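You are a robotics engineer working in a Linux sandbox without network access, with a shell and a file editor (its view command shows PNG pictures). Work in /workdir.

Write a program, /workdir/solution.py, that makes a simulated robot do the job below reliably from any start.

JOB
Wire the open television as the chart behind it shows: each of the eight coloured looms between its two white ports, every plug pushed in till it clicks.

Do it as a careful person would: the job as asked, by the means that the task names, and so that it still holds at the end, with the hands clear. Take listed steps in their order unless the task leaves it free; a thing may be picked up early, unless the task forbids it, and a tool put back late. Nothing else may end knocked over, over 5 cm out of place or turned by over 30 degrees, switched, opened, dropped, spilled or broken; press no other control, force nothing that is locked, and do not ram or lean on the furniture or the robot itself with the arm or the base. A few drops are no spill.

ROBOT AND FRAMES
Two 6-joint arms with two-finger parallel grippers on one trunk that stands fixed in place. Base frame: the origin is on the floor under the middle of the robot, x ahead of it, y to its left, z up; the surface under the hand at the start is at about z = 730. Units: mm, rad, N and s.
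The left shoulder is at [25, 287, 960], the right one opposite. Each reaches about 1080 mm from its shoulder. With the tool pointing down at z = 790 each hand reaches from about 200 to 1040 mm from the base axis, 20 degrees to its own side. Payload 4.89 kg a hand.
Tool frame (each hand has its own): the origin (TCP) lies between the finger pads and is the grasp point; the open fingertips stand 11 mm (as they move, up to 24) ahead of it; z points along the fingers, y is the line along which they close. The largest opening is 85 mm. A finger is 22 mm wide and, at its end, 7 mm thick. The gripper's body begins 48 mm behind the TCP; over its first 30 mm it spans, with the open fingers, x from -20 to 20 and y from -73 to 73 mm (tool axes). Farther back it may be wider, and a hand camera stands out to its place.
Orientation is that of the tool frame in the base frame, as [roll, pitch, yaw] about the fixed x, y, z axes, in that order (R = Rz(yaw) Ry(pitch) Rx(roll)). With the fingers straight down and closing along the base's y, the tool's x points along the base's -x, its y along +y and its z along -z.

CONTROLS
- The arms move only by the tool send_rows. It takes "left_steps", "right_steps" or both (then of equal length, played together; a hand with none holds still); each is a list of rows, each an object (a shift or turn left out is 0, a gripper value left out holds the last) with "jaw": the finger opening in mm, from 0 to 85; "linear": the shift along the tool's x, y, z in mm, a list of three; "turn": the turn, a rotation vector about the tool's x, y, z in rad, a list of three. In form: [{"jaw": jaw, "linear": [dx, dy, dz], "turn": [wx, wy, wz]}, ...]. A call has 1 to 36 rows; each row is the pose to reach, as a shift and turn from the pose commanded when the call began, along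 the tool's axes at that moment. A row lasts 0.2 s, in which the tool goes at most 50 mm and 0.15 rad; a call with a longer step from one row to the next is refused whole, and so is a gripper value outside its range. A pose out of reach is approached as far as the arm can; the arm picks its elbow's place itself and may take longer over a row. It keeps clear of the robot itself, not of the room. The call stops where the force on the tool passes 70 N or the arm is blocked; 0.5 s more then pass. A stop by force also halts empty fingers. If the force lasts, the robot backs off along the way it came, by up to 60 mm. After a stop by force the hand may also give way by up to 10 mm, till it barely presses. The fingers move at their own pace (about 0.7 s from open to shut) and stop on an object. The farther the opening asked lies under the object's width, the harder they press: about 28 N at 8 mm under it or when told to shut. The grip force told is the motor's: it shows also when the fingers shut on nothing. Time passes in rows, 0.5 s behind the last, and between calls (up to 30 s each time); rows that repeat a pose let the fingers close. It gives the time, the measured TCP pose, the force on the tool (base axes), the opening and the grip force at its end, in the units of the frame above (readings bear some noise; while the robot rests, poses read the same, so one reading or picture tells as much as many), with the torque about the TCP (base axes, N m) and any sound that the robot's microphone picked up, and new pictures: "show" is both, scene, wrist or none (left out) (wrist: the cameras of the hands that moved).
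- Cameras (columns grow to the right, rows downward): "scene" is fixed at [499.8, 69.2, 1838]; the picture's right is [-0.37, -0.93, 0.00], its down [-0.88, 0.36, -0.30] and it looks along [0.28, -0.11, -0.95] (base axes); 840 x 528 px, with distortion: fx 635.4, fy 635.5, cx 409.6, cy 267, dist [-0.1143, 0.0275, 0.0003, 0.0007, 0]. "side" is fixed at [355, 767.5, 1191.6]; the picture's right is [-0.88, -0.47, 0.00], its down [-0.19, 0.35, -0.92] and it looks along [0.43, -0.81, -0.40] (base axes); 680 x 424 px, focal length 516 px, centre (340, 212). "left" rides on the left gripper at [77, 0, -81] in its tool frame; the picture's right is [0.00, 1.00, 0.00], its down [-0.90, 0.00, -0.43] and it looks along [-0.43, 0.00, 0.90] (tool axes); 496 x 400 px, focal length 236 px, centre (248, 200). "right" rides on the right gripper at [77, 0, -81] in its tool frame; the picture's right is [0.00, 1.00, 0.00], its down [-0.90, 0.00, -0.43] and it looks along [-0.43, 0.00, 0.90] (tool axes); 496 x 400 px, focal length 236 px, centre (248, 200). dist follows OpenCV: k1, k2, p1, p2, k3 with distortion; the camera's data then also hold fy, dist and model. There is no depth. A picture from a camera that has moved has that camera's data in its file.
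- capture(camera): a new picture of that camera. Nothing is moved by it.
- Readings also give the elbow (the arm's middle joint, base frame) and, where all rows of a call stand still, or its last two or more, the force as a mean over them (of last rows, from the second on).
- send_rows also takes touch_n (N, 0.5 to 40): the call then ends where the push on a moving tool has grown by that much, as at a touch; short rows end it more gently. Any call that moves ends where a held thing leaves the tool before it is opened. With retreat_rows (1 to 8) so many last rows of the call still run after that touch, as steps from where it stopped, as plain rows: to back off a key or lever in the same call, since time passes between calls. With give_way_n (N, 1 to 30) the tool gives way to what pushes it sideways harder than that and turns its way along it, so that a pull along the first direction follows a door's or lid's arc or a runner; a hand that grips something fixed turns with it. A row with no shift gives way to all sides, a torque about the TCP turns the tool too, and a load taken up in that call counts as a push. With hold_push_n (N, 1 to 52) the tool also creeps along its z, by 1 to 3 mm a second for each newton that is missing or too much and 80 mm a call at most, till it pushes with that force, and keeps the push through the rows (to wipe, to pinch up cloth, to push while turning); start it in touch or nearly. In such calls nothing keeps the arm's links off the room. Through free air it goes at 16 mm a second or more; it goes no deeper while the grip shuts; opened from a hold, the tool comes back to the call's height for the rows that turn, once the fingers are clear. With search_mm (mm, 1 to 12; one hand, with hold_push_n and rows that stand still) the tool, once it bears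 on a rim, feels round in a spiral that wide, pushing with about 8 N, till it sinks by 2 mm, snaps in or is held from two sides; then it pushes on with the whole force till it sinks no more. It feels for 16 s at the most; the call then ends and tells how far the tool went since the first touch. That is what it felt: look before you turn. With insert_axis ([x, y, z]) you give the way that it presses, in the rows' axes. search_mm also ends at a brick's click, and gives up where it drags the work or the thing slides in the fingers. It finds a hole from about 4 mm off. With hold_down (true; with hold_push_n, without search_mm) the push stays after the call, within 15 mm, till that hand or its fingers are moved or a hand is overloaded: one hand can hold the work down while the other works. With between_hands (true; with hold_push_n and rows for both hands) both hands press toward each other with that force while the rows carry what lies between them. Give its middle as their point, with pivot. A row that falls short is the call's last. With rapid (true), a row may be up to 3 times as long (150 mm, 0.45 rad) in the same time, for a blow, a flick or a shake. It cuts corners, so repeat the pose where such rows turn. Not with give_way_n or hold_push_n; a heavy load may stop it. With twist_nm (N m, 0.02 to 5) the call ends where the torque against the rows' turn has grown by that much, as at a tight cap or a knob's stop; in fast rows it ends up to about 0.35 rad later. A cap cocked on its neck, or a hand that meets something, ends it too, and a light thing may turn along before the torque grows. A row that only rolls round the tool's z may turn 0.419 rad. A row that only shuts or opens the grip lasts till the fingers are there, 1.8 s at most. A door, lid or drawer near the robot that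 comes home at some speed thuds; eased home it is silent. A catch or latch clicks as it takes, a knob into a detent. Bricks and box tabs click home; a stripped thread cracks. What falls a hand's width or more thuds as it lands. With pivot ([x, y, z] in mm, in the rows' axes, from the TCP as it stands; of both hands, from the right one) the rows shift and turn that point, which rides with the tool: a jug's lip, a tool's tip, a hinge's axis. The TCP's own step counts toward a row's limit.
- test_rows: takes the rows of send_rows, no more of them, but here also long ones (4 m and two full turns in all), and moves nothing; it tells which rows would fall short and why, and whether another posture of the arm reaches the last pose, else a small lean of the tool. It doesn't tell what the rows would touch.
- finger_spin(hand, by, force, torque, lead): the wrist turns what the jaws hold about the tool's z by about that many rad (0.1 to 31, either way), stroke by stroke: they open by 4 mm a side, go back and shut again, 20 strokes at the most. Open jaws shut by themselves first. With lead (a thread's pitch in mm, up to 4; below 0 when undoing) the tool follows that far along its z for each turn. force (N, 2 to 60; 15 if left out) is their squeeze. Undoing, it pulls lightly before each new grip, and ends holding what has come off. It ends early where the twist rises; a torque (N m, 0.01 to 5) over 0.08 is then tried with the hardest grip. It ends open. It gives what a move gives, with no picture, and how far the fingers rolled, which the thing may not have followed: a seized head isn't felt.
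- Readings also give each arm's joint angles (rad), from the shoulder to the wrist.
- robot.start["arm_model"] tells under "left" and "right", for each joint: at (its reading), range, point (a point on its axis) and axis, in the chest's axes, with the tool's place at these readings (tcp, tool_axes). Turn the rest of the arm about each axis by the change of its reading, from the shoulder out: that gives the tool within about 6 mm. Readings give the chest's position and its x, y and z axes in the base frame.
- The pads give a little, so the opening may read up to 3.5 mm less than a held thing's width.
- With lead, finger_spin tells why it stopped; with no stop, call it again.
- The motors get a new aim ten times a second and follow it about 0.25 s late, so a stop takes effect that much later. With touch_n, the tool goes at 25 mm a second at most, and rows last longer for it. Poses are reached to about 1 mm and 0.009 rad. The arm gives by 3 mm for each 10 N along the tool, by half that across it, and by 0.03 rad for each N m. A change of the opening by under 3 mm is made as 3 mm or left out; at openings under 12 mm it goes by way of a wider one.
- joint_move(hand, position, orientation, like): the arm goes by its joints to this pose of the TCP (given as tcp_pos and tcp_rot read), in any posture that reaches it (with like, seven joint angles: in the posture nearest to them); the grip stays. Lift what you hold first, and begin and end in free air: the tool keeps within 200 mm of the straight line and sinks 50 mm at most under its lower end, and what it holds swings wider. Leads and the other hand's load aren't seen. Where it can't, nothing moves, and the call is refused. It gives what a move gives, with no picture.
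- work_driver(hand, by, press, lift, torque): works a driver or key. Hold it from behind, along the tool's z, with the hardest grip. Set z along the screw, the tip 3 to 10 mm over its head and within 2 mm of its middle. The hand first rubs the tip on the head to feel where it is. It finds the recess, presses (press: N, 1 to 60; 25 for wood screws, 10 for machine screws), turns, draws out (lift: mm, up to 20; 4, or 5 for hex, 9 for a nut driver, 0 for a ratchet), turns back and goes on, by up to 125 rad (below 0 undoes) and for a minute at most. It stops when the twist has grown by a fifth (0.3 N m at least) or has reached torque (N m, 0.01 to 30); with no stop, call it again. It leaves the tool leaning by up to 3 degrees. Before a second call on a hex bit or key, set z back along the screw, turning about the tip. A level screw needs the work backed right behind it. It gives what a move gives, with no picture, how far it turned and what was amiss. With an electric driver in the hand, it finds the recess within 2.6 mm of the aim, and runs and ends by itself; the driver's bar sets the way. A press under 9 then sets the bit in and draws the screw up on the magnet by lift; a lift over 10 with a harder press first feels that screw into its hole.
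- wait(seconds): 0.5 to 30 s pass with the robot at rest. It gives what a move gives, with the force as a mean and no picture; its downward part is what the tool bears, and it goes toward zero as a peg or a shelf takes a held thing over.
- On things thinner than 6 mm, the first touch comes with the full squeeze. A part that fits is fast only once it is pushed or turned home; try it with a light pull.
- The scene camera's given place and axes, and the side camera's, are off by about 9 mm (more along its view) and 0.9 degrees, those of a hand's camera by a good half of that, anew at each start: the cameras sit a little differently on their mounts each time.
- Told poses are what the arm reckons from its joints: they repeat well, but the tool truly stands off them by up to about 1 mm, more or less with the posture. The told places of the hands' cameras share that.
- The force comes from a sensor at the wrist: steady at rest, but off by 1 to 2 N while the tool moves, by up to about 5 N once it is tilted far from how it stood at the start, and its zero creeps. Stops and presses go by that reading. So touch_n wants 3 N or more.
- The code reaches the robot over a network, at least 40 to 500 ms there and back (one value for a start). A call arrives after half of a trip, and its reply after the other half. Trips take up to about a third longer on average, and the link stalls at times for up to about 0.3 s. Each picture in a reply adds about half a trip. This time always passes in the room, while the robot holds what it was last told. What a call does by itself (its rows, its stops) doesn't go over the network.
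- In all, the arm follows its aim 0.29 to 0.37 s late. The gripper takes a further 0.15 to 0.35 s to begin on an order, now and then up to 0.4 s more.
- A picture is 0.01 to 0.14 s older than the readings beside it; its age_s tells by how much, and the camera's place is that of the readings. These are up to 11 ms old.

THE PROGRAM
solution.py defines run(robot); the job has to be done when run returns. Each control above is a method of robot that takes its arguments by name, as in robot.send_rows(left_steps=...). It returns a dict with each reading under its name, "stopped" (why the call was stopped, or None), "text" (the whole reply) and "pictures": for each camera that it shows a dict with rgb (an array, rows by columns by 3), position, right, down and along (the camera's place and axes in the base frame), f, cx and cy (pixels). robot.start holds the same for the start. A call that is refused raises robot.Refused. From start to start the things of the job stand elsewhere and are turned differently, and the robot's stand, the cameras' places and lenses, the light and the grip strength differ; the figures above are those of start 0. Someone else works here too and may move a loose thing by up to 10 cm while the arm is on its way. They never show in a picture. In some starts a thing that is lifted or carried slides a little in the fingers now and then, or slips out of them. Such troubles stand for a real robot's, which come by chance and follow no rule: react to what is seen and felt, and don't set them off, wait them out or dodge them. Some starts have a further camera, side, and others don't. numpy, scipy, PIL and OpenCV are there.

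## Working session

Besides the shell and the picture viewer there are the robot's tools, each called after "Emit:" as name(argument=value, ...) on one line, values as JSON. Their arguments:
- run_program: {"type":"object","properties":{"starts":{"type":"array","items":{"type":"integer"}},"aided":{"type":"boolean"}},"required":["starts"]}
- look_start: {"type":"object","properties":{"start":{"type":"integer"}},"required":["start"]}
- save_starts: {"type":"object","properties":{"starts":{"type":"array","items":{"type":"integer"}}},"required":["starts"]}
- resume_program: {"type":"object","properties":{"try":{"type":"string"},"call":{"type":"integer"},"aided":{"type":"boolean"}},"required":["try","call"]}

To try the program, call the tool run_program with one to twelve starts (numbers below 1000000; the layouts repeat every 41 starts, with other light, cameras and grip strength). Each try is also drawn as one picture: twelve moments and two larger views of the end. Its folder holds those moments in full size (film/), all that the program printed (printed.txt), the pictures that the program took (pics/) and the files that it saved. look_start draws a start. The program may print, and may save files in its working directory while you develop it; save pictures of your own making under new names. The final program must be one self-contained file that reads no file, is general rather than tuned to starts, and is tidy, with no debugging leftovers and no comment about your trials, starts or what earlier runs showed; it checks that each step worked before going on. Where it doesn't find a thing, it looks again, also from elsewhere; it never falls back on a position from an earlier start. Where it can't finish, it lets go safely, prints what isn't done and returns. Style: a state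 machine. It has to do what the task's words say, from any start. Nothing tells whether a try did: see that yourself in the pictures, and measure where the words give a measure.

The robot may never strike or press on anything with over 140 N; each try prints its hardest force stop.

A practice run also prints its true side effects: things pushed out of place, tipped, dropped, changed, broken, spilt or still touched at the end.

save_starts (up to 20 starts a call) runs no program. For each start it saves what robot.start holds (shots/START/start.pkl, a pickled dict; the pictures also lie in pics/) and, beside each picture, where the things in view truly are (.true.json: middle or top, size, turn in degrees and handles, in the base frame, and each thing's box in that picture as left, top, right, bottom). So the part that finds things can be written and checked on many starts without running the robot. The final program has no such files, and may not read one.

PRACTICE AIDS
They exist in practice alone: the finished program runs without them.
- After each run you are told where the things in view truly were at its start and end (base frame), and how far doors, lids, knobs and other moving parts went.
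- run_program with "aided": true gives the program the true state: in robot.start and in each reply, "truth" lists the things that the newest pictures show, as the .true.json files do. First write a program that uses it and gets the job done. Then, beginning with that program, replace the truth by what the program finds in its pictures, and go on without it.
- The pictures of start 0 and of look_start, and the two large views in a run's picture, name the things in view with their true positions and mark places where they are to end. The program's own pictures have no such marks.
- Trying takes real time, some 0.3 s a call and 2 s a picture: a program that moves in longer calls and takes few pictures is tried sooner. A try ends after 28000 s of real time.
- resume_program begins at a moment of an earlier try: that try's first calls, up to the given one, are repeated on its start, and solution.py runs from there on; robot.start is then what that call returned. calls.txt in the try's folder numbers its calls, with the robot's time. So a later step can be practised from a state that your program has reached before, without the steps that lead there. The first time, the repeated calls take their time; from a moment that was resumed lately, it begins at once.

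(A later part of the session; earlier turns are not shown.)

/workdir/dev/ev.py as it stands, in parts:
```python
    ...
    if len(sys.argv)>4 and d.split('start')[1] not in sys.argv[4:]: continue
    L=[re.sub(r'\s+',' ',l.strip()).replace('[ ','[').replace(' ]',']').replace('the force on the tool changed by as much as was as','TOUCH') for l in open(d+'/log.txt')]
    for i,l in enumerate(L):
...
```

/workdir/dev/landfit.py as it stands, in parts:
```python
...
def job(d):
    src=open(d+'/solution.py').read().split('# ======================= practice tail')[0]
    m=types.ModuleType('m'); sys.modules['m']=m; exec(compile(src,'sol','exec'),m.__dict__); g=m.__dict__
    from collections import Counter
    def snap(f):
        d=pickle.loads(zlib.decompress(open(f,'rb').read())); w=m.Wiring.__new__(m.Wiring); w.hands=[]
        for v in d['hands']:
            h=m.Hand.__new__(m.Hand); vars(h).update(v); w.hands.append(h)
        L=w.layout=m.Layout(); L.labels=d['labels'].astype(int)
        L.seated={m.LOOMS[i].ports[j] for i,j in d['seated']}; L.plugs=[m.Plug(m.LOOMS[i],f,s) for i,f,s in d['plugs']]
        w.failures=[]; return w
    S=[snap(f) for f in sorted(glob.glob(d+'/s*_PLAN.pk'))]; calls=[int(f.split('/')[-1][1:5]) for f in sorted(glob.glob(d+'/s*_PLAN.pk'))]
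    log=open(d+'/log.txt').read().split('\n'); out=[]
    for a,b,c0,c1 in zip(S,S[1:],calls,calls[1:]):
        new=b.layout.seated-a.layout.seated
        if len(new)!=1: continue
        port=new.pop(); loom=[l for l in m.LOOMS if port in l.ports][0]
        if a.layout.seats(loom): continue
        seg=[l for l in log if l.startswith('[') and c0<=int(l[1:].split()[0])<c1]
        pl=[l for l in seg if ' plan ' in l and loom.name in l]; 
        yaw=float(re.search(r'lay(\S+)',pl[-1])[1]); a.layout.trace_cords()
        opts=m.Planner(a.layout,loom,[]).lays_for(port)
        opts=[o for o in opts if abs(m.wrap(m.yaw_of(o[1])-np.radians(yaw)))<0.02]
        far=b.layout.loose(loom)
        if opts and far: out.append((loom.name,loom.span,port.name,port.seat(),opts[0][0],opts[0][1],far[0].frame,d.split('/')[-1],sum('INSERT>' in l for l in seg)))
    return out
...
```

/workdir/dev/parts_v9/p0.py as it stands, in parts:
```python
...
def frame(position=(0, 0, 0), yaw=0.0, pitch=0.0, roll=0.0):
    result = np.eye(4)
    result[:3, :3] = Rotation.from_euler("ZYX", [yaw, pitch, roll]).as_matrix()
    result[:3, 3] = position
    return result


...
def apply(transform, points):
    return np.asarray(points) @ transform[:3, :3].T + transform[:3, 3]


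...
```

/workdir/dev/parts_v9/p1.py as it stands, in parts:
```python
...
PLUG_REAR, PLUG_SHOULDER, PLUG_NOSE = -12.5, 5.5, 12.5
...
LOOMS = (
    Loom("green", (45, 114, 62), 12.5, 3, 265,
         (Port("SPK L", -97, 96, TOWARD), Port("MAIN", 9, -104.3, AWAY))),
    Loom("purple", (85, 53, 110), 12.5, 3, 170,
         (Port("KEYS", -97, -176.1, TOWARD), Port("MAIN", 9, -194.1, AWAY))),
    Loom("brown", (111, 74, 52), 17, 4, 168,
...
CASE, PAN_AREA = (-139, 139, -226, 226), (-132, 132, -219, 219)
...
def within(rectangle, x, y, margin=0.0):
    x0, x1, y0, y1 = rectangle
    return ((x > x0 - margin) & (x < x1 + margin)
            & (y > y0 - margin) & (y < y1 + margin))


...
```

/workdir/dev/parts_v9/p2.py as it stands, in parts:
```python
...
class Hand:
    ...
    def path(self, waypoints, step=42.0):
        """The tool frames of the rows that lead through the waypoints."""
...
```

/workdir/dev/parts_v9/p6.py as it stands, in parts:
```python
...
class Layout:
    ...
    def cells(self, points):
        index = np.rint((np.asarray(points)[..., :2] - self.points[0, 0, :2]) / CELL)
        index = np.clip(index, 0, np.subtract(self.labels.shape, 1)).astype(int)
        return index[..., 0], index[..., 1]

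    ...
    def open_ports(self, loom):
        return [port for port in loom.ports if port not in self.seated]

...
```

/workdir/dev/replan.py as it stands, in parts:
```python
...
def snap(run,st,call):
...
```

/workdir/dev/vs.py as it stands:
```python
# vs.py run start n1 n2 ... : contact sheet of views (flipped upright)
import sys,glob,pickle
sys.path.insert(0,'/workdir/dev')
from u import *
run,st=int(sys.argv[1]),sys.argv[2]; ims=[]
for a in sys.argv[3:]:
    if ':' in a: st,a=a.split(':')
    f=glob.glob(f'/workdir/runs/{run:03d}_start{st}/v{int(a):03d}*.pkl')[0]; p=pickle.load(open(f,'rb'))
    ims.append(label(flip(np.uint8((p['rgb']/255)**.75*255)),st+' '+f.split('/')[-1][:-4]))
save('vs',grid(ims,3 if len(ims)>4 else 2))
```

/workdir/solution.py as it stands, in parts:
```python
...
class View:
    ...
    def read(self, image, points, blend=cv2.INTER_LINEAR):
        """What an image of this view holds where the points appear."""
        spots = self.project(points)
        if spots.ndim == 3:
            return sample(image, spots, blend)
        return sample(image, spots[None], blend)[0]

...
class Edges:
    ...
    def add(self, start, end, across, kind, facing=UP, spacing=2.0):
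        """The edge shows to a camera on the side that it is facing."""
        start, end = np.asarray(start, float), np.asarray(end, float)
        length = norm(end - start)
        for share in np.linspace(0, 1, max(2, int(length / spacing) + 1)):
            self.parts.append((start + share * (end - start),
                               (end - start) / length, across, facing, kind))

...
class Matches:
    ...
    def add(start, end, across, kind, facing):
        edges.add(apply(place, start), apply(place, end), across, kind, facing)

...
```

```bash
cd /workdir/dev; cat parts/p5.py; cat why.py; cat replan.py; cat trouble.py
```

```text
# ------------------------------------------------------- seeing the plugs

STRIP_FROM, STRIP_TO = -2.45, 2.9
BEVEL = 0.2


def plug_boxes(loom):
    """The low and high corners of a plug's body and of its nose."""
    half = loom.width / 2
    return np.array([[(PLUG_REAR, -half, -PLUG_HALF), (PLUG_SHOULDER, half, PLUG_HALF)],
                     [(PLUG_SHOULDER, 1.5 - half, -NOSE_HALF),
                      (PLUG_NOSE, half - 1.5, NOSE_HALF)]])


def crossings(points, eye, box):
    """Whether each point's line of sight meets a box before or behind it."""
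    sight = points - eye + 1e-6
    near, far = (box[0] + 0.05 - eye) / sight, (box[1] - 0.05 - eye) / sight
    enter = np.minimum(near, far).max(axis=1)
    meets = enter < np.maximum(near, far).min(axis=1)
    return meets & (enter < 1), meets & (enter >= 1)


def plug_edges(loom, eye, with_strips):
    """A plug's edges as they show from an eye, given in the plug's frame,
    and which of their points are in sight."""
    edges, axes = Edges(), np.eye(3)
    boxes = plug_boxes(loom) + [[[BEVEL], [-BEVEL]], [[0], [0]]]
    for box, (i, j, k) in itertools.product(boxes, ((0, 1, 2), (1, 2, 0), (2, 0, 1))):
        for high_j, high_k in itertools.product((0, 1), (0, 1)):
            start = box[0].copy()
            start[[j, k]] = box[high_j, j], box[high_k, k]
            end = start + axes[i] * (box[1, i] - box[0, i])
            faces = axes[[j, k]] * [[2 * high_j - 1], [2 * high_k - 1]]
            facing = faces @ (eye - start) / norm(eye - start)
            if facing.max() > 0 and not 0 < facing.min() < 0.2:
                edges.add(start + axes[i], end - axes[i], -faces[facing.argmin()],
                          ANY if facing.min() > 0 else OUTLINE, spacing=1.2)
    top = np.sign(eye[2]) * PLUG_HALF
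    pitch = loom.width / (loom.pins + 1)
    for y in (np.arange(loom.pins) - (loom.pins - 1) / 2) * pitch:
        if with_strips:
            for x in (STRIP_FROM, STRIP_TO):
                edges.add((x, y - 0.1, top), (x, y + 0.1, top), axes[0], ANY)
    edges.close()
    visible = np.ones(len(edges.points), bool)
    for box in boxes:
        before, behind = crossings(edges.points, eye, box)
        visible &= ~before
        edges.kind[behind] = ANY
    x, y, z = edges.points.T
    wires = (x < PLUG_REAR + 0.5) & (np.abs(y) < loom.width / 2 - 1.5) & (z * top < 0)
    return edges, visible & ~wires


def match_plug(colours, loom, plug, reach, held=False):
    view = colours.view
    eye = apply(inv(plug), view.camera[:3, 3])
    edges, visible = plug_edges(loom, eye, norm(eye) < 210 and reach <= 2)
    if not held:
        visible &= view.shows(apply(plug, edges.points))
    return match_edges(view, edges, visible, inv(view.camera) @ plug, reach,
                       colours.likeness(loom))


def fit_plug(pictures, loom, guess, slack, reaches=(3, 2, 1.5, 1.5), held=False):
    """Refine a plug's frame in one or more pictures.  Also gives the share
    of its edges that were met."""
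    plug = guess
    for reach in reaches:
        found = [(match_plug(colours, loom, plug, reach, held),
                  inv(colours.view.camera)) for colours in pictures]
        plug = guess @ nudge(solve_step(
            lambda step: np.concatenate([matches.misses(camera @ guess @ nudge(step))
                                         for matches, camera in found]),
            slack, scale=reach / 2.5))
    met = sum(matches.share_met(camera @ plug) * matches.sought
              for matches, camera in found)
    return plug, met / max(sum(matches.sought for matches, _ in found), 40)


def plug_evidence(colours, loom):
    """An image: +1 for the loom, -1 for anything else, 0 where hidden."""
    own = np.uint8(colours.likeness(loom) > 0.45)
    own = cv2.morphologyEx(own, cv2.MORPH_CLOSE, np.ones((5, 5), np.uint8))
    evidence = np.float32(own) * 2 - 1
    evidence[colours.floor == HIDDEN] *= 0.3
    evidence[colours.view.clear == 0] = 0
    return evidence


def plug_pattern(view, loom, plug, corner, size):
    """How a plug, the wires behind it and the ground around it would count."""
    body, nose = (box_corners(*box.T) for box in plug_boxes(loom))
    half = loom.width / 2
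    around = box_corners((PLUG_REAR - 3, PLUG_NOSE + 7), (-half - 3, half + 3), (-5, 5))
    wake = box_corners((PLUG_REAR - 9, PLUG_REAR), (1 - half, half - 1), (-5, 3))
    wires = np.vstack([box_corners((PLUG_REAR,), (3 - half, half - 3), (0, 2)),
                       box_corners((PLUG_REAR - 9,), (-1, 1), (-1, 1))])
    strips = box_corners((STRIP_FROM - 0.5, STRIP_TO + 0.5), (1 - half, half - 1), (PLUG_HALF,))
    pattern = np.zeros((size, size), np.float32)
    for corners, value in ((around, -0.7), (wake, 0), (wires, 0.7), (nose, 1), (body, 1),
                           (strips, 0)):
        outline = view.project(apply(plug, corners)) - corner
        cv2.fillConvexPoly(pattern, cv2.convexHull(np.int32(outline * 8)), value, shift=3)
    return pattern


def cord_behind(colours, loom, plug):
    """How much more of the loom's colour trails behind a plug than ahead."""
    radius, angle = np.mgrid[17:36:3.0, -0.5:0.51:0.04]
    fan = np.dstack([radius * np.cos(angle), radius * np.sin(angle), 0 * angle - 2])
    behind, ahead = (
        np.minimum(colours.view.read(colours.likeness(loom), apply(plug, fan * (way, 1, 1)))
                   .max(axis=1), 0.5).mean() for way in (-1, 1))
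    return 2 * (behind - ahead)


def seek_plug(colours, loom, spot, evidence, radius=9.0):
    """The best frame for a plug that lies near a spot, and how well its
    outline agrees with the picture."""
    view = colours.view
    middle = np.array([spot[0], spot[1], floor_height(*spot[:2]) + PLUG_HALF])
    scale, centre = view.scale(middle), view.project(middle)
    half, play = int(34 * scale), int(radius * scale)
    size = 2 * half + 1
    area = cv2.warpAffine(evidence, np.c_[np.eye(2), half + play - centre],
                          (size + 2 * play,) * 2)
    trials = []
    for yaw in np.radians(np.arange(0, 360, 10)):
        pattern = plug_pattern(view, loom, frame(middle, yaw), centre - half, size)
        scores = cv2.matchTemplate(area, pattern, cv2.TM_CCORR) / np.abs(pattern).sum()
        _, score, _, place = cv2.minMaxLoc(scores)
        plug = frame(view.locate(*(centre + place - play), middle[2]), yaw)
        trials.append((score + 0.2 * cord_behind(colours, loom, plug), plug, score))
    return max(trials, key=lambda trial: trial[0])[1:]


def colour_agrees(view, loom, plug):
    """Whether the plain part of a plug's top has this loom's colour."""
    patch = box_corners((-10.5, -8, -5.5), (-3, 0, 3), (np.sign(plug[2, 2]) * PLUG_HALF,))
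    if abs(roll_of(plug)) > np.pi / 4:
        patch = box_corners((-9, -4, 1), (np.sign(plug[2, 1]) * loom.width / 2,), (-2, 0, 2))
    seen = np.median(view.read(view.rgb, apply(plug, patch)), axis=0) * view.hand.gain

    def unlikeness(other):
        colours = np.add(other.colour, np.linspace(0, SHEENS[1], 4)[:, None])
        tint = np.arcsinh(chroma(seen) / 0.6) - np.arcsinh(chroma(colours) / 0.6)
        light = 0.5 * np.log((seen.sum() + 1) / colours.sum(axis=1))
        return norm(np.c_[tint, light], axis=1).min()

    return unlikeness(loom) < min(map(unlikeness, LOOMS)) + 0.08


def plug_corners(loom, plug, margin=0.0):
    half = loom.width / 2 + margin
    return apply(plug, box_corners((PLUG_REAR - margin, PLUG_NOSE + margin),
                                   (-half, half), (-PLUG_HALF, PLUG_HALF)))


def in_sight(view, loom, plug, margin):
    return (view.shows(plug_corners(loom, plug, margin)).all()
            and view.scale(plug[:3, 3]) > COARSEST_SCALE)


@dataclass(eq=False)
class Plug:
    """A loose plug, as last seen."""
    loom: Loom
    frame: np.ndarray
    score: float


def plug_candidates(colours, loom, taken):
    """What could be plugs of a loom, apart from those at the frames that are
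    taken.  A plug is thicker than its cord."""
    view, evidence = colours.view, plug_evidence(colours, loom)
    thickness = cv2.distanceTransform(np.uint8(evidence > 0), cv2.DIST_L2, 5) / colours.scale
    thickness[(colours.floor == HIDDEN) | (colours.scale < COARSEST_SCALE)] = 0
    for _ in range(5):
        _, peak, _, pixel = cv2.minMaxLoc(thickness)
        if peak < 3.4:
            break
        spot, scale = colours.spots[pixel[::-1]], colours.scale[pixel[::-1]]
        cv2.circle(thickness, pixel, int(15 * scale), 0, -1)
        if any(distance(frame(spot), other) < 22 for other in taken):
            continue
        guess, score = seek_plug(colours, loom, spot, evidence, 11)
        if score > 0.28:
            plug, met = fit_plug([colours], loom, guess, [2, 2, 0.1, 1e-3, 1e-3, 0.1], (2, 1.5))
            if score + met > 0.65 and colour_agrees(view, loom, plug):
                yield Plug(loom, plug, score + met)


def find_plugs(colours, looms, taken):
    """The plugs that a picture shows whole, the clearest first."""
    found = []
    candidates = [plug for loom in looms for plug in plug_candidates(colours, loom, taken)]
    for plug in sorted(candidates, key=lambda plug: -plug.score):
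        if all(distance(plug.frame, other.frame) > (24 if other.loom is plug.loom else 11)
               for other in found):
            found.append(plug)
    return [plug for plug in found if in_sight(colours.view, plug.loom, plug.frame, 2)]


def measure_plug(pictures, loom, near):
    """A plug's place and tilt from two close pictures; None if it is gone."""
    found = [(*seek_plug(colours, loom, near[:3, 3], plug_evidence(colours, loom), 14),
              colours.view) for colours in pictures]
    if min(score for _, score, _ in found) < 0.3:
        return None
    flat, score, view = max(found, key=lambda entry: entry[1])
    pixel = view.project(flat[:3, 3])

    def fit(guess):
        return fit_plug(pictures, loom, guess, [3, 3, 1.5, 0.15, 0.1, 0.15])

    def best_of(*choices):
        """Fit from each rise, yaw, pitch and roll; then again from the best."""
        fits = [fit(frame(view.locate(*pixel, flat[2, 3] + rise), yaw_of(flat) + yaw, pitch, roll))
                for rise, yaw, pitch, roll in itertools.product(*choices)]
        fits.sort(key=lambda entry: -entry[1])
        fits += [fit(plug) for plug, _ in fits[:len(fits) // 20]]
        return max(fits, key=lambda entry: entry[1])

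    plug, met = best_of((0, 2.5, 5, 8.5), (0,), (0, -0.2, 0.2), (0,))
    if met < 0.75:
        tipped, tipped_met = best_of((3, 8, 13), (-0.3, 0, 0.3), (-0.6, -0.2, 0.2, 0.6),
                                     (0, -0.5, 0.5, -1.1, 1.1, np.pi / 2))
        if tipped_met - 0.1 > met:
            plug, met = tipped, tipped_met - 0.1
    if met < 0.3 or not colour_agrees(pictures[-1].view, loom, plug):
        return None
    return Plug(loom, plug, score + met)


def stands_out(pictures, loom, port):
    """How far a plug stands out of its port, by the picture that shows it
    best; infinite if it is not there."""
    seat, results = port.seat(), []
    for colours in pictures:
        if in_sight(colours.view, loom, seat, 0) and colours.view.scale(seat[:3, 3]) > 1.05:
            plug, met = fit_plug([colours], loom, seat, [3, 0.4, 0.2, 0.02, 0.02, 0.05],
                                 (6, 4, 2, 1.5))
            there = met > 0.33 and colour_agrees(colours.view, loom, plug)
            results.append((met, -difference(seat, plug)[0]) if there else (0.0, np.inf))
    return max(results, default=(0.0, 0.0))[1]
from replan import *
def which(ob,hand,tool,jaw):
    middles,radii=gripper_spheres(round(jaw)); n=len(middles)
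    middles=np.vstack([apply(tool,middles),hand.posture(tool)[3]])
    local=ob.inverses[:,:3,:3]@middles.T+ob.inverses[:,:3,3:]
    g=np.sqrt((np.maximum(np.abs(local)-ob.halves[...,None],0)**2).sum(axis=1))-np.r_[radii,[WRIST_RADIUS]*3]
    b,i=np.unravel_index(g.argmin(),g.shape)
    return f"gap{g.min():.1f} {'finger' if i<n-5 else ('body1','body2','body3','cam1','cam2','w1','w2','w3')[i-n+5]}@{middles[i].round()} box{inv(ob.inverses[b])[:3,3].round()}"
def whynot(P,plan):
    grip,hand=plan.grip,plan.grip.hand; tools=[shifted(grip.tool,10*UP)]
    for k,leg in enumerate(plan.legs):
        for tool in plan.tools(leg):
            turn=hand.coordinates(tool)[3]-hand.coordinates(tools[-1])[3]
            if not hand.reaches(tool,-70 if leg.hanging else 0): return f'reach leg{k} slack{hand.posture(tool)[0]:.0f} turn{hand.posture(tool)[2]:.2f}'
            if abs(turn)>2.2 and not leg.hanging: return f'unwind leg{k}'
            tools.append(tool)
    ob=Obstacles(P.layout,grip.plug)
    for t in hand.path(tools,25):
        if ob.gap(hand,t,grip.width)<0.2: return 'hits '+which(ob,hand,t,grip.width)+f' at {t[:3,3].round()}'
    return 'OK'
def gd(g): return f"{g.hand.side[0]} {'ends' if g.by_ends else 'plug' if g.plug else 'cord'} {pose(g.piece)} tool{np.degrees(g.hand.coordinates(g.tool)[3:]).round()} z{g.tool[2,3]:.0f} jaw{g.jaw:.0f} c{g.cost:.1f}"
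if __name__=='__main__':
    run,st,c=map(int,sys.argv[1:4]); w=snap(run,st,c); loom=LM[sys.argv[4]]; P=w.planner(loom); N=int(sys.argv[5]) if len(sys.argv)>5 else 5
    G=[g for p in w.layout.loose(loom) for g in plug_grips(w.layout,p,w.hands)]; C=list(cord_grips(w.layout,loom,w.hands))+[g for p in w.layout.loose(loom) for g in end_grips(w.layout,p,w.hands)]
    print('plug grips',len(G),'cord grips',len(C))
    for g in sorted(G,key=lambda g:g.cost)[:N]+sorted(C,key=lambda g:g.cost)[:N]: print('  ',gd(g))
    for name,opts in (('ins',P.insertions(G)),('transfer',P.transfers(G,0)),('shift',P.shifts(G+C,0))):
        opts=sorted(opts,key=lambda o:o[0]); print(name,len(opts)); R=[]
        for cost,g,port,legs in opts[:400]:
            pl=Plan(g,legs(),port,cost); R.append(whynot(P,pl))
            if len(R)<=N or (R[-1]=='OK' and R.count('OK')==1): print('   %.1f'%cost,gd(g),port and port.name,R[-1])
        print('   ',Counter(r.split(' ')[0]+(r.split(' ')[2].split('@')[0] if r[0]=='h' else r.split(' ')[1] if r!='OK' else '') for r in R))
# replan.py run start snapshot-call : offline plan from a snapshot
from lib import *
import zlib
def snap(run,st,call):
    f=glob.glob(f'/workdir/runs/{run:03d}_start{st}/s{call:04d}_*.pk')[-1]
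    d=pickle.loads(zlib.decompress(open(f,'rb').read())); w=Wiring.__new__(Wiring); w.hands=[]
    for v in d['hands']:
        h=Hand.__new__(Hand); vars(h).update(v); w.hands.append(h)
    w.hand=w.hands[d['hand']]; L=w.layout=Layout(); L.labels=d['labels'].astype(int)
    L.seated={LOOMS[i].ports[j] for i,j in d['seated']}; L.plugs=[Plug(LOOMS[i],f,s) for i,f,s in d['plugs']]
    w.plan_made=None; vars(w).update(d['plain']); w.failures=[Grip(None,LOOMS[i],None,p,t,0,0) for i,p,t in d.get('failures',[])]
    for k,v in d['counters'].items(): setattr(w,k,Counter({LOOMS[i]:n for i,n in v.items()}))
    L.trace_cords(); return w
def pose(T): return f'{T[:3,3].round(1)}{rpy(T).round(0)}'
def desc(p):
    if p is None: return None
    g=p.grip; c=g.hand.coordinates(g.tool); e=p.legs[-1].frames if p.legs else [g.piece]*2
    return f"{g.loom.name} {g.hand.side[0]} {'ends' if g.by_ends else 'plug' if g.plug else 'cord'} {pose(g.piece)} tool{np.degrees(c[3:]).round()} jaw{g.jaw:.0f} b{bite(g.plug,g.tool) if g.plug else 0:.2f} gc{g.cost:.1f} -> {p.port.name if p.port else np.r_[e[-1][:2,3],np.degrees(yaw_of(e[-1]))].round()} lay{np.degrees(yaw_of(e[1])):.0f} c{p.cost:.1f}"
if __name__=='__main__':
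    w=snap(*map(int,sys.argv[1:4])); save('vs',showmap(w.layout,2))
    for l in w.ranking():
        t=time.time(); print(desc(w.planner(l).best(w.shifts[l])),'%.1fs'%(time.time()-t))
from replan import *
import re,os
rows=[]; seen={}
for d in sorted(glob.glob('/workdir/runs/0*_start*')):
    run=int(os.path.basename(d)[:3]); st=int(d.split('start')[1])
    if run not in map(int,sys.argv[1:]): continue
    T=inv(pickle.load(open(d+'/cal.pkl','rb'))[0]); tv=tuple(np.round(T[:2,3]/5).astype(int)*5)
    log=open(d+'/log.txt').read()
    ev=Counter(re.findall(r'!! \d+:(?!INSERT>ALIGN|INSPECT>PLAN|PLAN>SURVEY)\S*\((\w+)\)',log))
    order=[]
    for l,p in re.findall(r'plan (\w+) . plug .*-> ([A-Z][A-Z ]*) lay',log):
        if l not in [o[0] for o in order]: order.append((l,p))
    seated=re.findall(r'END seated (\d+)',log)
    rows.append((tv,run,st,st%41,seated,' '.join(l[:2]+('' if l!='red' else ':'+p[0]) for l,p in order),dict(ev)))
    if tv not in seen:
        w=snap(run,st,int(sorted(glob.glob(d+'/s*_PLAN.pk'))[0].split('/s')[-1][:4]))
        seen[tv]={l.name:[w.planner(l).hardness(p) for p in l.ports] for l in LOOMS}
for r in sorted(rows): print(*map(int,r[0]),*r[1:])
for k,v in sorted(seen.items()): print(*map(int,k),v)
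```

```bash
cd /workdir; cat dev/parts/p?.py > solution.py; python - <<'E'
import ast,re,collections
src=open('solution.py').read(); t=ast.parse(src)
print('lines',src.count('\n'),'longest',max(map(len,src.split('\n'))))
words=collections.Counter(re.findall(r'[A-Za-z_]\w*',re.sub(r'""".*?"""','',src,flags=re.S)))
defs=set()
for n in ast.walk(t):
    if isinstance(n,(ast.FunctionDef,ast.ClassDef)): defs.add(n.name)
    elif isinstance(n,ast.Name) and isinstance(n.ctx,ast.Store): defs.add(n.id)
    elif isinstance(n,ast.Attribute) and isinstance(n.ctx,ast.Store): defs.add(n.attr)
    elif isinstance(n,ast.alias): defs.add(n.asname or n.name)
print('once',[d for d in defs if words[d]<2])
for f in ast.walk(t):
    if isinstance(f,ast.FunctionDef):
        st={n.id for n in ast.walk(f) if isinstance(n,ast.Name) and isinstance(n.ctx,ast.Store)}|{a.arg for a in f.args.args}
        ld={n.id for n in ast.walk(f) if isinstance(n,ast.Name) and isinstance(n.ctx,ast.Load)}
        u=st-ld-{'_','self'}
        if u: print(f.name,u)
attr_ld={n.attr for n in ast.walk(t) if isinstance(n,ast.Attribute) and isinstance(n.ctx,ast.Load)}
print('attrs never read',{n.attr for n in ast.walk(t) if isinstance(n,ast.Attribute) and isinstance(n.ctx,ast.Store)}-attr_ld)
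print([l for l in src.split('\n') if re.search(r'truth|open\(|pickle|print\(|trial|practice|debug',l)])
print('trailing ws',sum(l!=l.rstrip() for l in src.split('\n')))
E
tail -c 300 solution.py; ls runs/032_start197/pics | tail -8
```

```text
lines 2287 longest 100
once ['align', 'survey', 'turn_over', 'grasp', 'run', 'release', 'inspect', 'carry', 'verify', 'put_down', 'insert', 'find_set']
attrs never read set()
['    trials = []', '        trials.append((score + 0.2 * cord_behind(colours, loom, plug), plug, score))', '    return max(trials, key=lambda trial: trial[0])[1:]', '            print(f"{state.name} was broken off: {error}")', '        def in_the_open(tool):', '                    [raised(here), in_the_open(here), in_the_open(goal), raised(goal)]):', '        print("The television was not found.")', '        print("The cameras could not be calibrated.")', '                print(f"Not done: the {loom.name} loom is not plugged into {port.name}.")']
trailing ws 0
))
            self.let_go()
        self.park(self.hand)


def area_of(piece):
    x, y, _ = piece[:3, 3]
    return "pan" if within(CASE, x, y) else "left" if y > 0 else "right"


def run(robot):
    wiring, state = Wiring(robot), State.FIND_SET
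    while state:
        state = wiring.step(state)
605_right.json
605_right.png
607_right.json
607_right.png
609_right.json
609_right.png
611_right.json
611_right.png
```

```bash
cd /workdir/dev; python vs.py 32 197 78 80 81 82 85 86
```

```text
(no output)
```

View /workdir/v/vs.png

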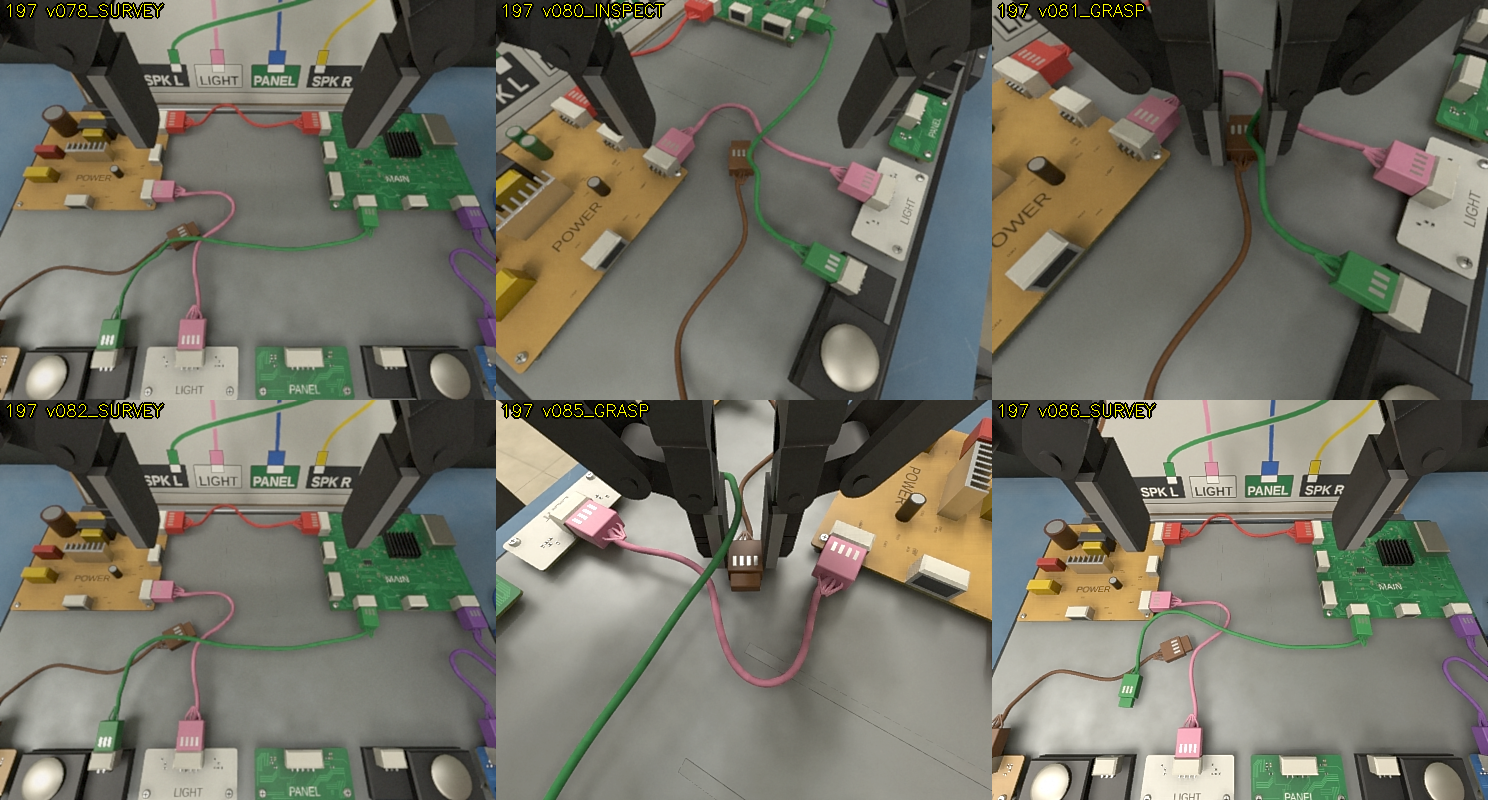

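```bash
cd /workdir/runs; for d in 018_* 026_* 030_* 031_* 032_*; do n=$(grep -c 'CARRY>PUT_DOWN' $d/log.txt); p=$(grep -c ' pop' $d/log.txt); [ $n -gt 1 -o $p -gt 0 ] && { echo "== $d pops $p $(grep -o 'END seated [0-9]*' $d/log.txt)"; grep -B1 '!! .*CARRY>PUT_DOWN' $d/log.txt | grep -v '^--' | paste - - | sed 's/the force on the tool changed by as much as was as/FORCE/; s/  */ /g' | cut -c1-170 | head -8; }; done
```

```text
== 026_start47 pops 1 END seated 16
[159 362s] l 10 touch9 [-38.2 120.2 806.3] [-129.3 0.1 0. ] F [ 2.2 3.6 -3.2] jaw 1.2 FORCE	[159 362s] !! 159:CARRY>PUT_DOWN(brown)
== 030_start91 pops 1 END seated 13
[661 1528s] r 11 touch9 [ 51.1 -32.1 803.7] [-70.2 -34.1 -0.4] F [1.4 0.8 0.5] jaw 21.6 FORCE	[661 1528s] !! 661:CARRY>PUT_DOWN(blue)
[681 1564s] r 10 touch9 [ 40.5 -29.8 805.5] [-69.3 -3.4 -0.3] F [ 2.3 -0.4 -2.6] jaw 21.6 the held thing left the tool; the commanded pose i	[681 1564s] !! 681:CARRY>PUT_
== 030_start97 pops 0 END seated 16
[378 995s] r 9 touch9 [ 17.2 31.2 808.1] [-64.1 -38.9 -0.6] F [ 0.5 2.8 -3.6] jaw 22.0 FORCE	[378 995s] !! 378:CARRY>PUT_DOWN(red)
== 031_start154 pops 2 END seated 16
[487 1270s] r 11 touch9 [ 28.2 -35. 793.1] [-58.6 0.2 -0.6] F [-1.2 -3.4 -2.8] jaw 0.8 FORCE	[487 1270s] !! 487:CARRY>PUT_DOWN(blue)
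[503 1309s] r 16 touch9 [105.1 -13.7 808.1] [56. 16.8 -0.4] F [-0.2 -3.3 -0.1] jaw 1.5 FORCE	[503 1309s] !! 503:CARRY>PUT_DOWN(red)
[560 1439s] r 12 touch9 [ 28.3 -36.8 809.5] [56. 21.3 0.2] F [-0.7 -0.2 -4. ] jaw 22.0 FORCE	[560 1439s] !! 560:CARRY>PUT_DOWN(red)
[575 1472s] r 16 touch9 [ 9.1 -9.7 804.2] [-15.1 -0.2 -0.6] F [ 0.7 -4.9 -1.3] jaw 1.1 FORCE	[575 1472s] !! 575:CARRY>PUT_DOWN(blue)
[591 1510s] r 12 touch9 [ 31.9 -37.6 792.7] [-129.8 -34.8 -0.2] F [-1.4 -0.4 1.5] jaw 22.0 FORCE	[591 1510s] !! 591:CARRY>PUT_DOWN(red)
[673 1706s] r 13 touch9 [ 29.4 -62.3 796.7] [-85.7 -22.1 2.5] F [3.9 1.1 1.5] jaw 22.0 FORCE	[673 1706s] !! 673:CARRY>PUT_DOWN(blue)
[690 1746s] r 15 touch9 [ 28.8 -63.1 798.4] [96.8 24.1 -3.3] F [ 0.2 -0.8 2.8] jaw 22.0 FORCE	[690 1746s] !! 690:CARRY>PUT_DOWN(blue)
[706 1780s] r 12 touch9 [ 29.4 -61.2 800. ] [-81. -22.8 0.1] F [-2. -1.1 1.9] jaw 22.4 FORCE	[706 1780s] !! 706:CARRY>PUT_DOWN(blue)
== 032_start179 pops 0 END seated 16
[141 312s] l 14 [ 22. 276.8 859.6] [-162.6 -0. 0.8] F [-0.2 -0.1 -0.8] jaw 0.0 the held thing left the tool; the commanded pose i	[141 312s] !! 141:CARRY>PUT_DOWN(red)
== 032_start180 pops 0 END seated 16
[135 340s] r 10 [-118.6 -294.3 832.5] [-28.5 -1.2 -0.2] F [-0.2 -0.4 0.1] jaw 0.0 the held thing left the tool; the commanded pose i	[135 340s] !! 135:CARRY>PUT_DOWN(yell
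== 032_start197 pops 1 END seated 16
[266 622s] l 22 touch9 [-29.7 77.8 817.7] [-56. 0.7 -0.6] F [ 1.2 -5.2 -0.7] jaw 16.8 FORCE	[266 622s] !! 266:CARRY>PUT_DOWN(brown)
[282 654s] l 21 touch9 [-19.3 70.7 815.1] [-52.6 0.3 -0.3] F [-2.1 -0.5 -1.3] jaw 16.8 FORCE	[282 654s] !! 282:CARRY>PUT_DOWN(brown)
[299 692s] r 21 touch9 [-20.4 65.9 811.9] [120.6 -1. -0.2] F [-2.6 -3.3 -3.4] jaw 16.8 FORCE	[299 692s] !! 299:CARRY>PUT_DOWN(brown)
[360 813s] l 23 touch9 [-22.6 69.3 812.2] [-63.8 0.1 -0.5] F [-2. -3.6 -3.2] jaw 16.8 FORCE	[360 813s] !! 360:CARRY>PUT_DOWN(brown)
[376 841s] l 19 touch9 [-42.2 65.1 816.3] [-74.4 -0.4 0.1] F [-0.1 -0.1 -0.3] jaw 17.3 FORCE	[376 841s] !! 376:CARRY>PUT_DOWN(brown)
```

```bash
cd /workdir/dev; cat > pinned.py <<'E'
from replan import *
import os,re
def pinned(L,plug):
    x,y=np.mgrid[PLUG_REAR:PLUG_NOSE:1.5, 0.5-plug.loom.width/2:plug.loom.width/2:1.5]
    face=apply(plug.frame,np.dstack([x,y,0*x]).reshape(-1,3)); shown=L.labels[L.cells(face)]
    out={}
    for other,cord in L.cords.items():
        if other is plug.loom or L.open_ports(other): continue
        near=cdist(face[:,:2],cord[:,:2]).min(axis=1)<3
        if near.any(): out[other.name]=(int((shown[near]==LOOMS.index(other)).sum()),int((shown[near]==LOOMS.index(plug.loom)).sum()))
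    return out
def light(f):
    d=pickle.loads(zlib.decompress(open(f,'rb').read()))
    return any(within(CASE,*p[1][:2,3]) for p in d['plugs']) and len(d['seated'])>1
if __name__=='__main__':
    n=0
    for d in sorted(glob.glob('/workdir/runs/0*_start*')):
        run=int(os.path.basename(d)[:3]); st=int(d.split('start')[1])
        if run not in map(int,sys.argv[1:]): continue
        log=open(d+'/log.txt').read()
        for f in sorted(glob.glob(d+'/s*_PLAN.pk')):
            if not light(f): continue
            c=int(os.path.basename(f)[1:5]); w=snap(run,st,c)
            for p in w.layout.plugs:
                if within(CASE,*p.frame[:2,3]):
                    n+=1; o=pinned(w.layout,p)
                    if any(v[0]>=2 for v in o.values()):
                        nxt=[m for m in re.findall(r'!! (\d+):(\S+)',log) if c<int(m[0])<c+20]
                        print(run,st,c,p.loom.name,p.frame[:2,3].round(),o,nxt[:1],flush=True)
    print('plugs',n)
E
(timeout 560 python pinned.py 32 30 > /tmp/a.txt 2>&1 &) ; timeout 560 python pinned.py 31 26 > /tmp/b.txt 2>&1; sleep 15; cat /tmp/a.txt /tmp/b.txt | cut -c1-150 | head -70
```

```text
30 111 292 pink [ 87. -15.] {'orange': (3, 5)} []
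30 84 370 orange [-36.  80.] {'green': (2, 0)} [('388', 'INSERT>ALIGN(orange)')]
30 89 121 purple [-48. -95.] {'green': (2, 0)} []
30 91 330 red [-71.  32.] {'pink': (35, 12)} [('340', 'shift(red)')]
30 91 345 red [-47.  88.] {'green': (2, 43)} [('354', 'GRASP>TURN_OVER(red)')]
30 91 629 blue [ 46. -10.] {'orange': (2, 0)} [('633', 'INSPECT>PLAN(blue)')]
30 91 734 blue [ 54. -33.] {'orange': (18, 0)} [('738', 'INSPECT>SURVEY(blue)')]
30 91 740 blue [ 54. -33.] {'orange': (22, 1)} [('744', 'INSPECT>SURVEY(blue)')]
30 91 746 blue [ 54. -33.] {'orange': (20, 0)} [('758', 'ALIGN>PUT_DOWN(blue)')]
30 91 868 blue [30. 15.] {'pink': (9, 33)} [('881', 'ALIGN>PUT_DOWN(blue)')]
30 96 293 orange [-36.  80.] {'green': (3, 2)} []
30 97 216 brown [-35.  78.] {'green': (3, 2)} []
32 179 427 orange [-37.  80.] {'green': (3, 0)} []
32 180 359 brown [-31.  79.] {'green': (2, 0)} []
32 185 332 orange [-39.  81.] {'green': (3, 0)} []
32 192 344 orange [-37.  81.] {'green': (4, 1)} []
32 195 363 orange [-36.  80.] {'green': (5, 2)} []
32 197 272 brown [-14.  56.] {'green': (44, 3), 'pink': (0, 0)} [('282', 'CARRY>PUT_DOWN(brown)')]
32 197 288 brown [-13.  59.] {'green': (45, 4)} [('299', 'CARRY>PUT_DOWN(brown)')]
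32 197 366 brown [-40.  56.] {'pink': (16, 4)} [('376', 'CARRY>PUT_DOWN(brown)')]
32 197 382 brown [-42.  56.] {'pink': (22, 0)} []
32 203 355 orange [-37.  81.] {'green': (3, 2)} []
plugs 316
26 45 251 yellow [ -22. -170.] {'purple': (2, 0)} []
26 45 361 orange [-35.  82.] {'green': (2, 0)} []
26 51 192 blue [ 95. -13.] {'orange': (4, 57)} []
26 51 234 purple [-45. -14.] {'green': (2, 25)} []
26 51 333 yellow [ 62. -14.] {'orange': (24, 0)} [('350', 'INSERT>ALIGN(yellow)')]
26 59 325 red [-40.  -5.] {'green': (7, 11)} []
26 61 402 orange [-38.  82.] {'green': (3, 2)} []
26 62 433 orange [-36.  81.] {'green': (3, 1)} []
31 135 347 orange [-36.  81.] {'green': (2, 0)} []
31 137 320 orange [-36.  80.] {'green': (3, 1)} []
31 146 363 orange [-37.  81.] {'green': (6, 0)} []
31 154 304 brown [-33.  78.] {'green': (6, 0)} []
31 154 392 orange [-36.  81.] {'green': (3, 3)} []
plugs 245
```

```bash
cd /workdir/dev; cat lib.py | head -40; cat sub.py
```

```text
import glob,sys,time
from u import *
src=''.join(open(f).read() for f in sorted(glob.glob('/workdir/dev/parts/p*.py')))
open('/tmp/_sol.py','w').write(src)
exec(compile(src,'/tmp/_sol.py','exec'))
np.set_printoptions(suppress=True,precision=3,linewidth=170)
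class Fake:
    def __init__(s,n): s.start=load(n)
def oldview(hand,run,n):
    c=pk(run,n); r=c['rot']
    return View(hand,np.float32(c['rgb']),(c['f'],c['cx'],c['cy']),frame(c['tcp'],r[2],r[1],r[0]),c['jaw'])
def canvas(view,k=2,gamma=0.8): return np.ascontiguousarray(np.uint8(up(np.float32(np.clip(view.rgb/255,0,1)**gamma*255),k).clip(0,255)))
def line(im,a,b,k,col): cv2.line(im,tuple(np.int32(((np.array(a)+.5)*k-.5)*8)),tuple(np.int32(((np.array(b)+.5)*k-.5)*8)),col,1,cv2.LINE_AA,3)
def wire(im,view,C,k,col=(255,255,0)):
    P=view.project(C)
    if (apply(inv(view.camera),C)[:,2]<10).any(): return
    for i in range(8):
        for b in (1,2,4):
            if not i&b: line(im,P[i],P[i|b],k,col)
def dots(im,P,k,col,r=1):
    for p in P: cv2.circle(im,tuple(np.int32(((p+.5)*k-.5)*8)),r*8,col,-1,cv2.LINE_AA,3)
def outline(im,mask,k,col):
    cs,_=cv2.findContours(up(np.uint8(mask>0),k,cv2.INTER_NEAREST),cv2.RETR_LIST,cv2.CHAIN_APPROX_NONE); cv2.drawContours(im,cs,-1,col,1)
def session(run,start):
    d=glob.glob(f'/workdir/runs/{run:03d}_start{start}')[0]
    rb=Fake(start%41 if start%41<40 else 0); H={s:Hand(rb,s) for s in ('left','right')}
    b,c=pickle.load(open(d+'/cal.pkl','rb'))
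    for h,(m,g) in zip(H.values(),c): h.base_to_tv=b; h.mount=m; h.gain=g; h.robot=rb
    def view(n):
        f=glob.glob(d+'/v%03d*.pkl'%n)[0]; p=pickle.load(open(f,'rb'))
        return View(H[p['side']],np.float32(p['rgb']),p['lens'],p['tool'],p['jaw'])
    if run==9:
        balance_white(H['left'],[view(n) for n in range(2,7)]); balance_white(H['right'],[view(n) for n in range(13,18)])
    return H,view
PAL=np.array([(0,220,0),(150,0,255),(130,70,20),(255,255,0),(255,0,0),(255,140,0),(255,160,220),(0,80,255),(40,40,40)],np.uint8)
LM={l.name:l for l in LOOMS}
def crop(view,loom,plug,size=300,txt='',mm=26,held=False):
    c=view.project(plug[:3,3]); h=int(mm*view.lens[0]/apply(inv(view.camera),plug[:3,3])[2]); k=size/(2*h)
    M=np.c_[np.eye(2)*k,size/2-c*k]; im=cv2.warpAffine(np.uint8((view.rgb/255)**.8*255),M,(size,size),flags=cv2.INTER_CUBIC)
    e,vis=plug_edges(loom,apply(inv(plug),view.camera[:3,3]),True)
def sub(f,a,b):
    f='/workdir/dev/parts/'+f
    s=open(f).read(); assert s.count(a)==1,(f,a,s.count(a)); open(f,'w').write(s.replace(a,b))
def between(f,a,b,new):
    f='/workdir/dev/parts/'+f
    s=open(f).read(); i=s.index(a); j=s.index(b,i) if b else len(s); open(f,'w').write(s[:i]+new+s[j:])
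```

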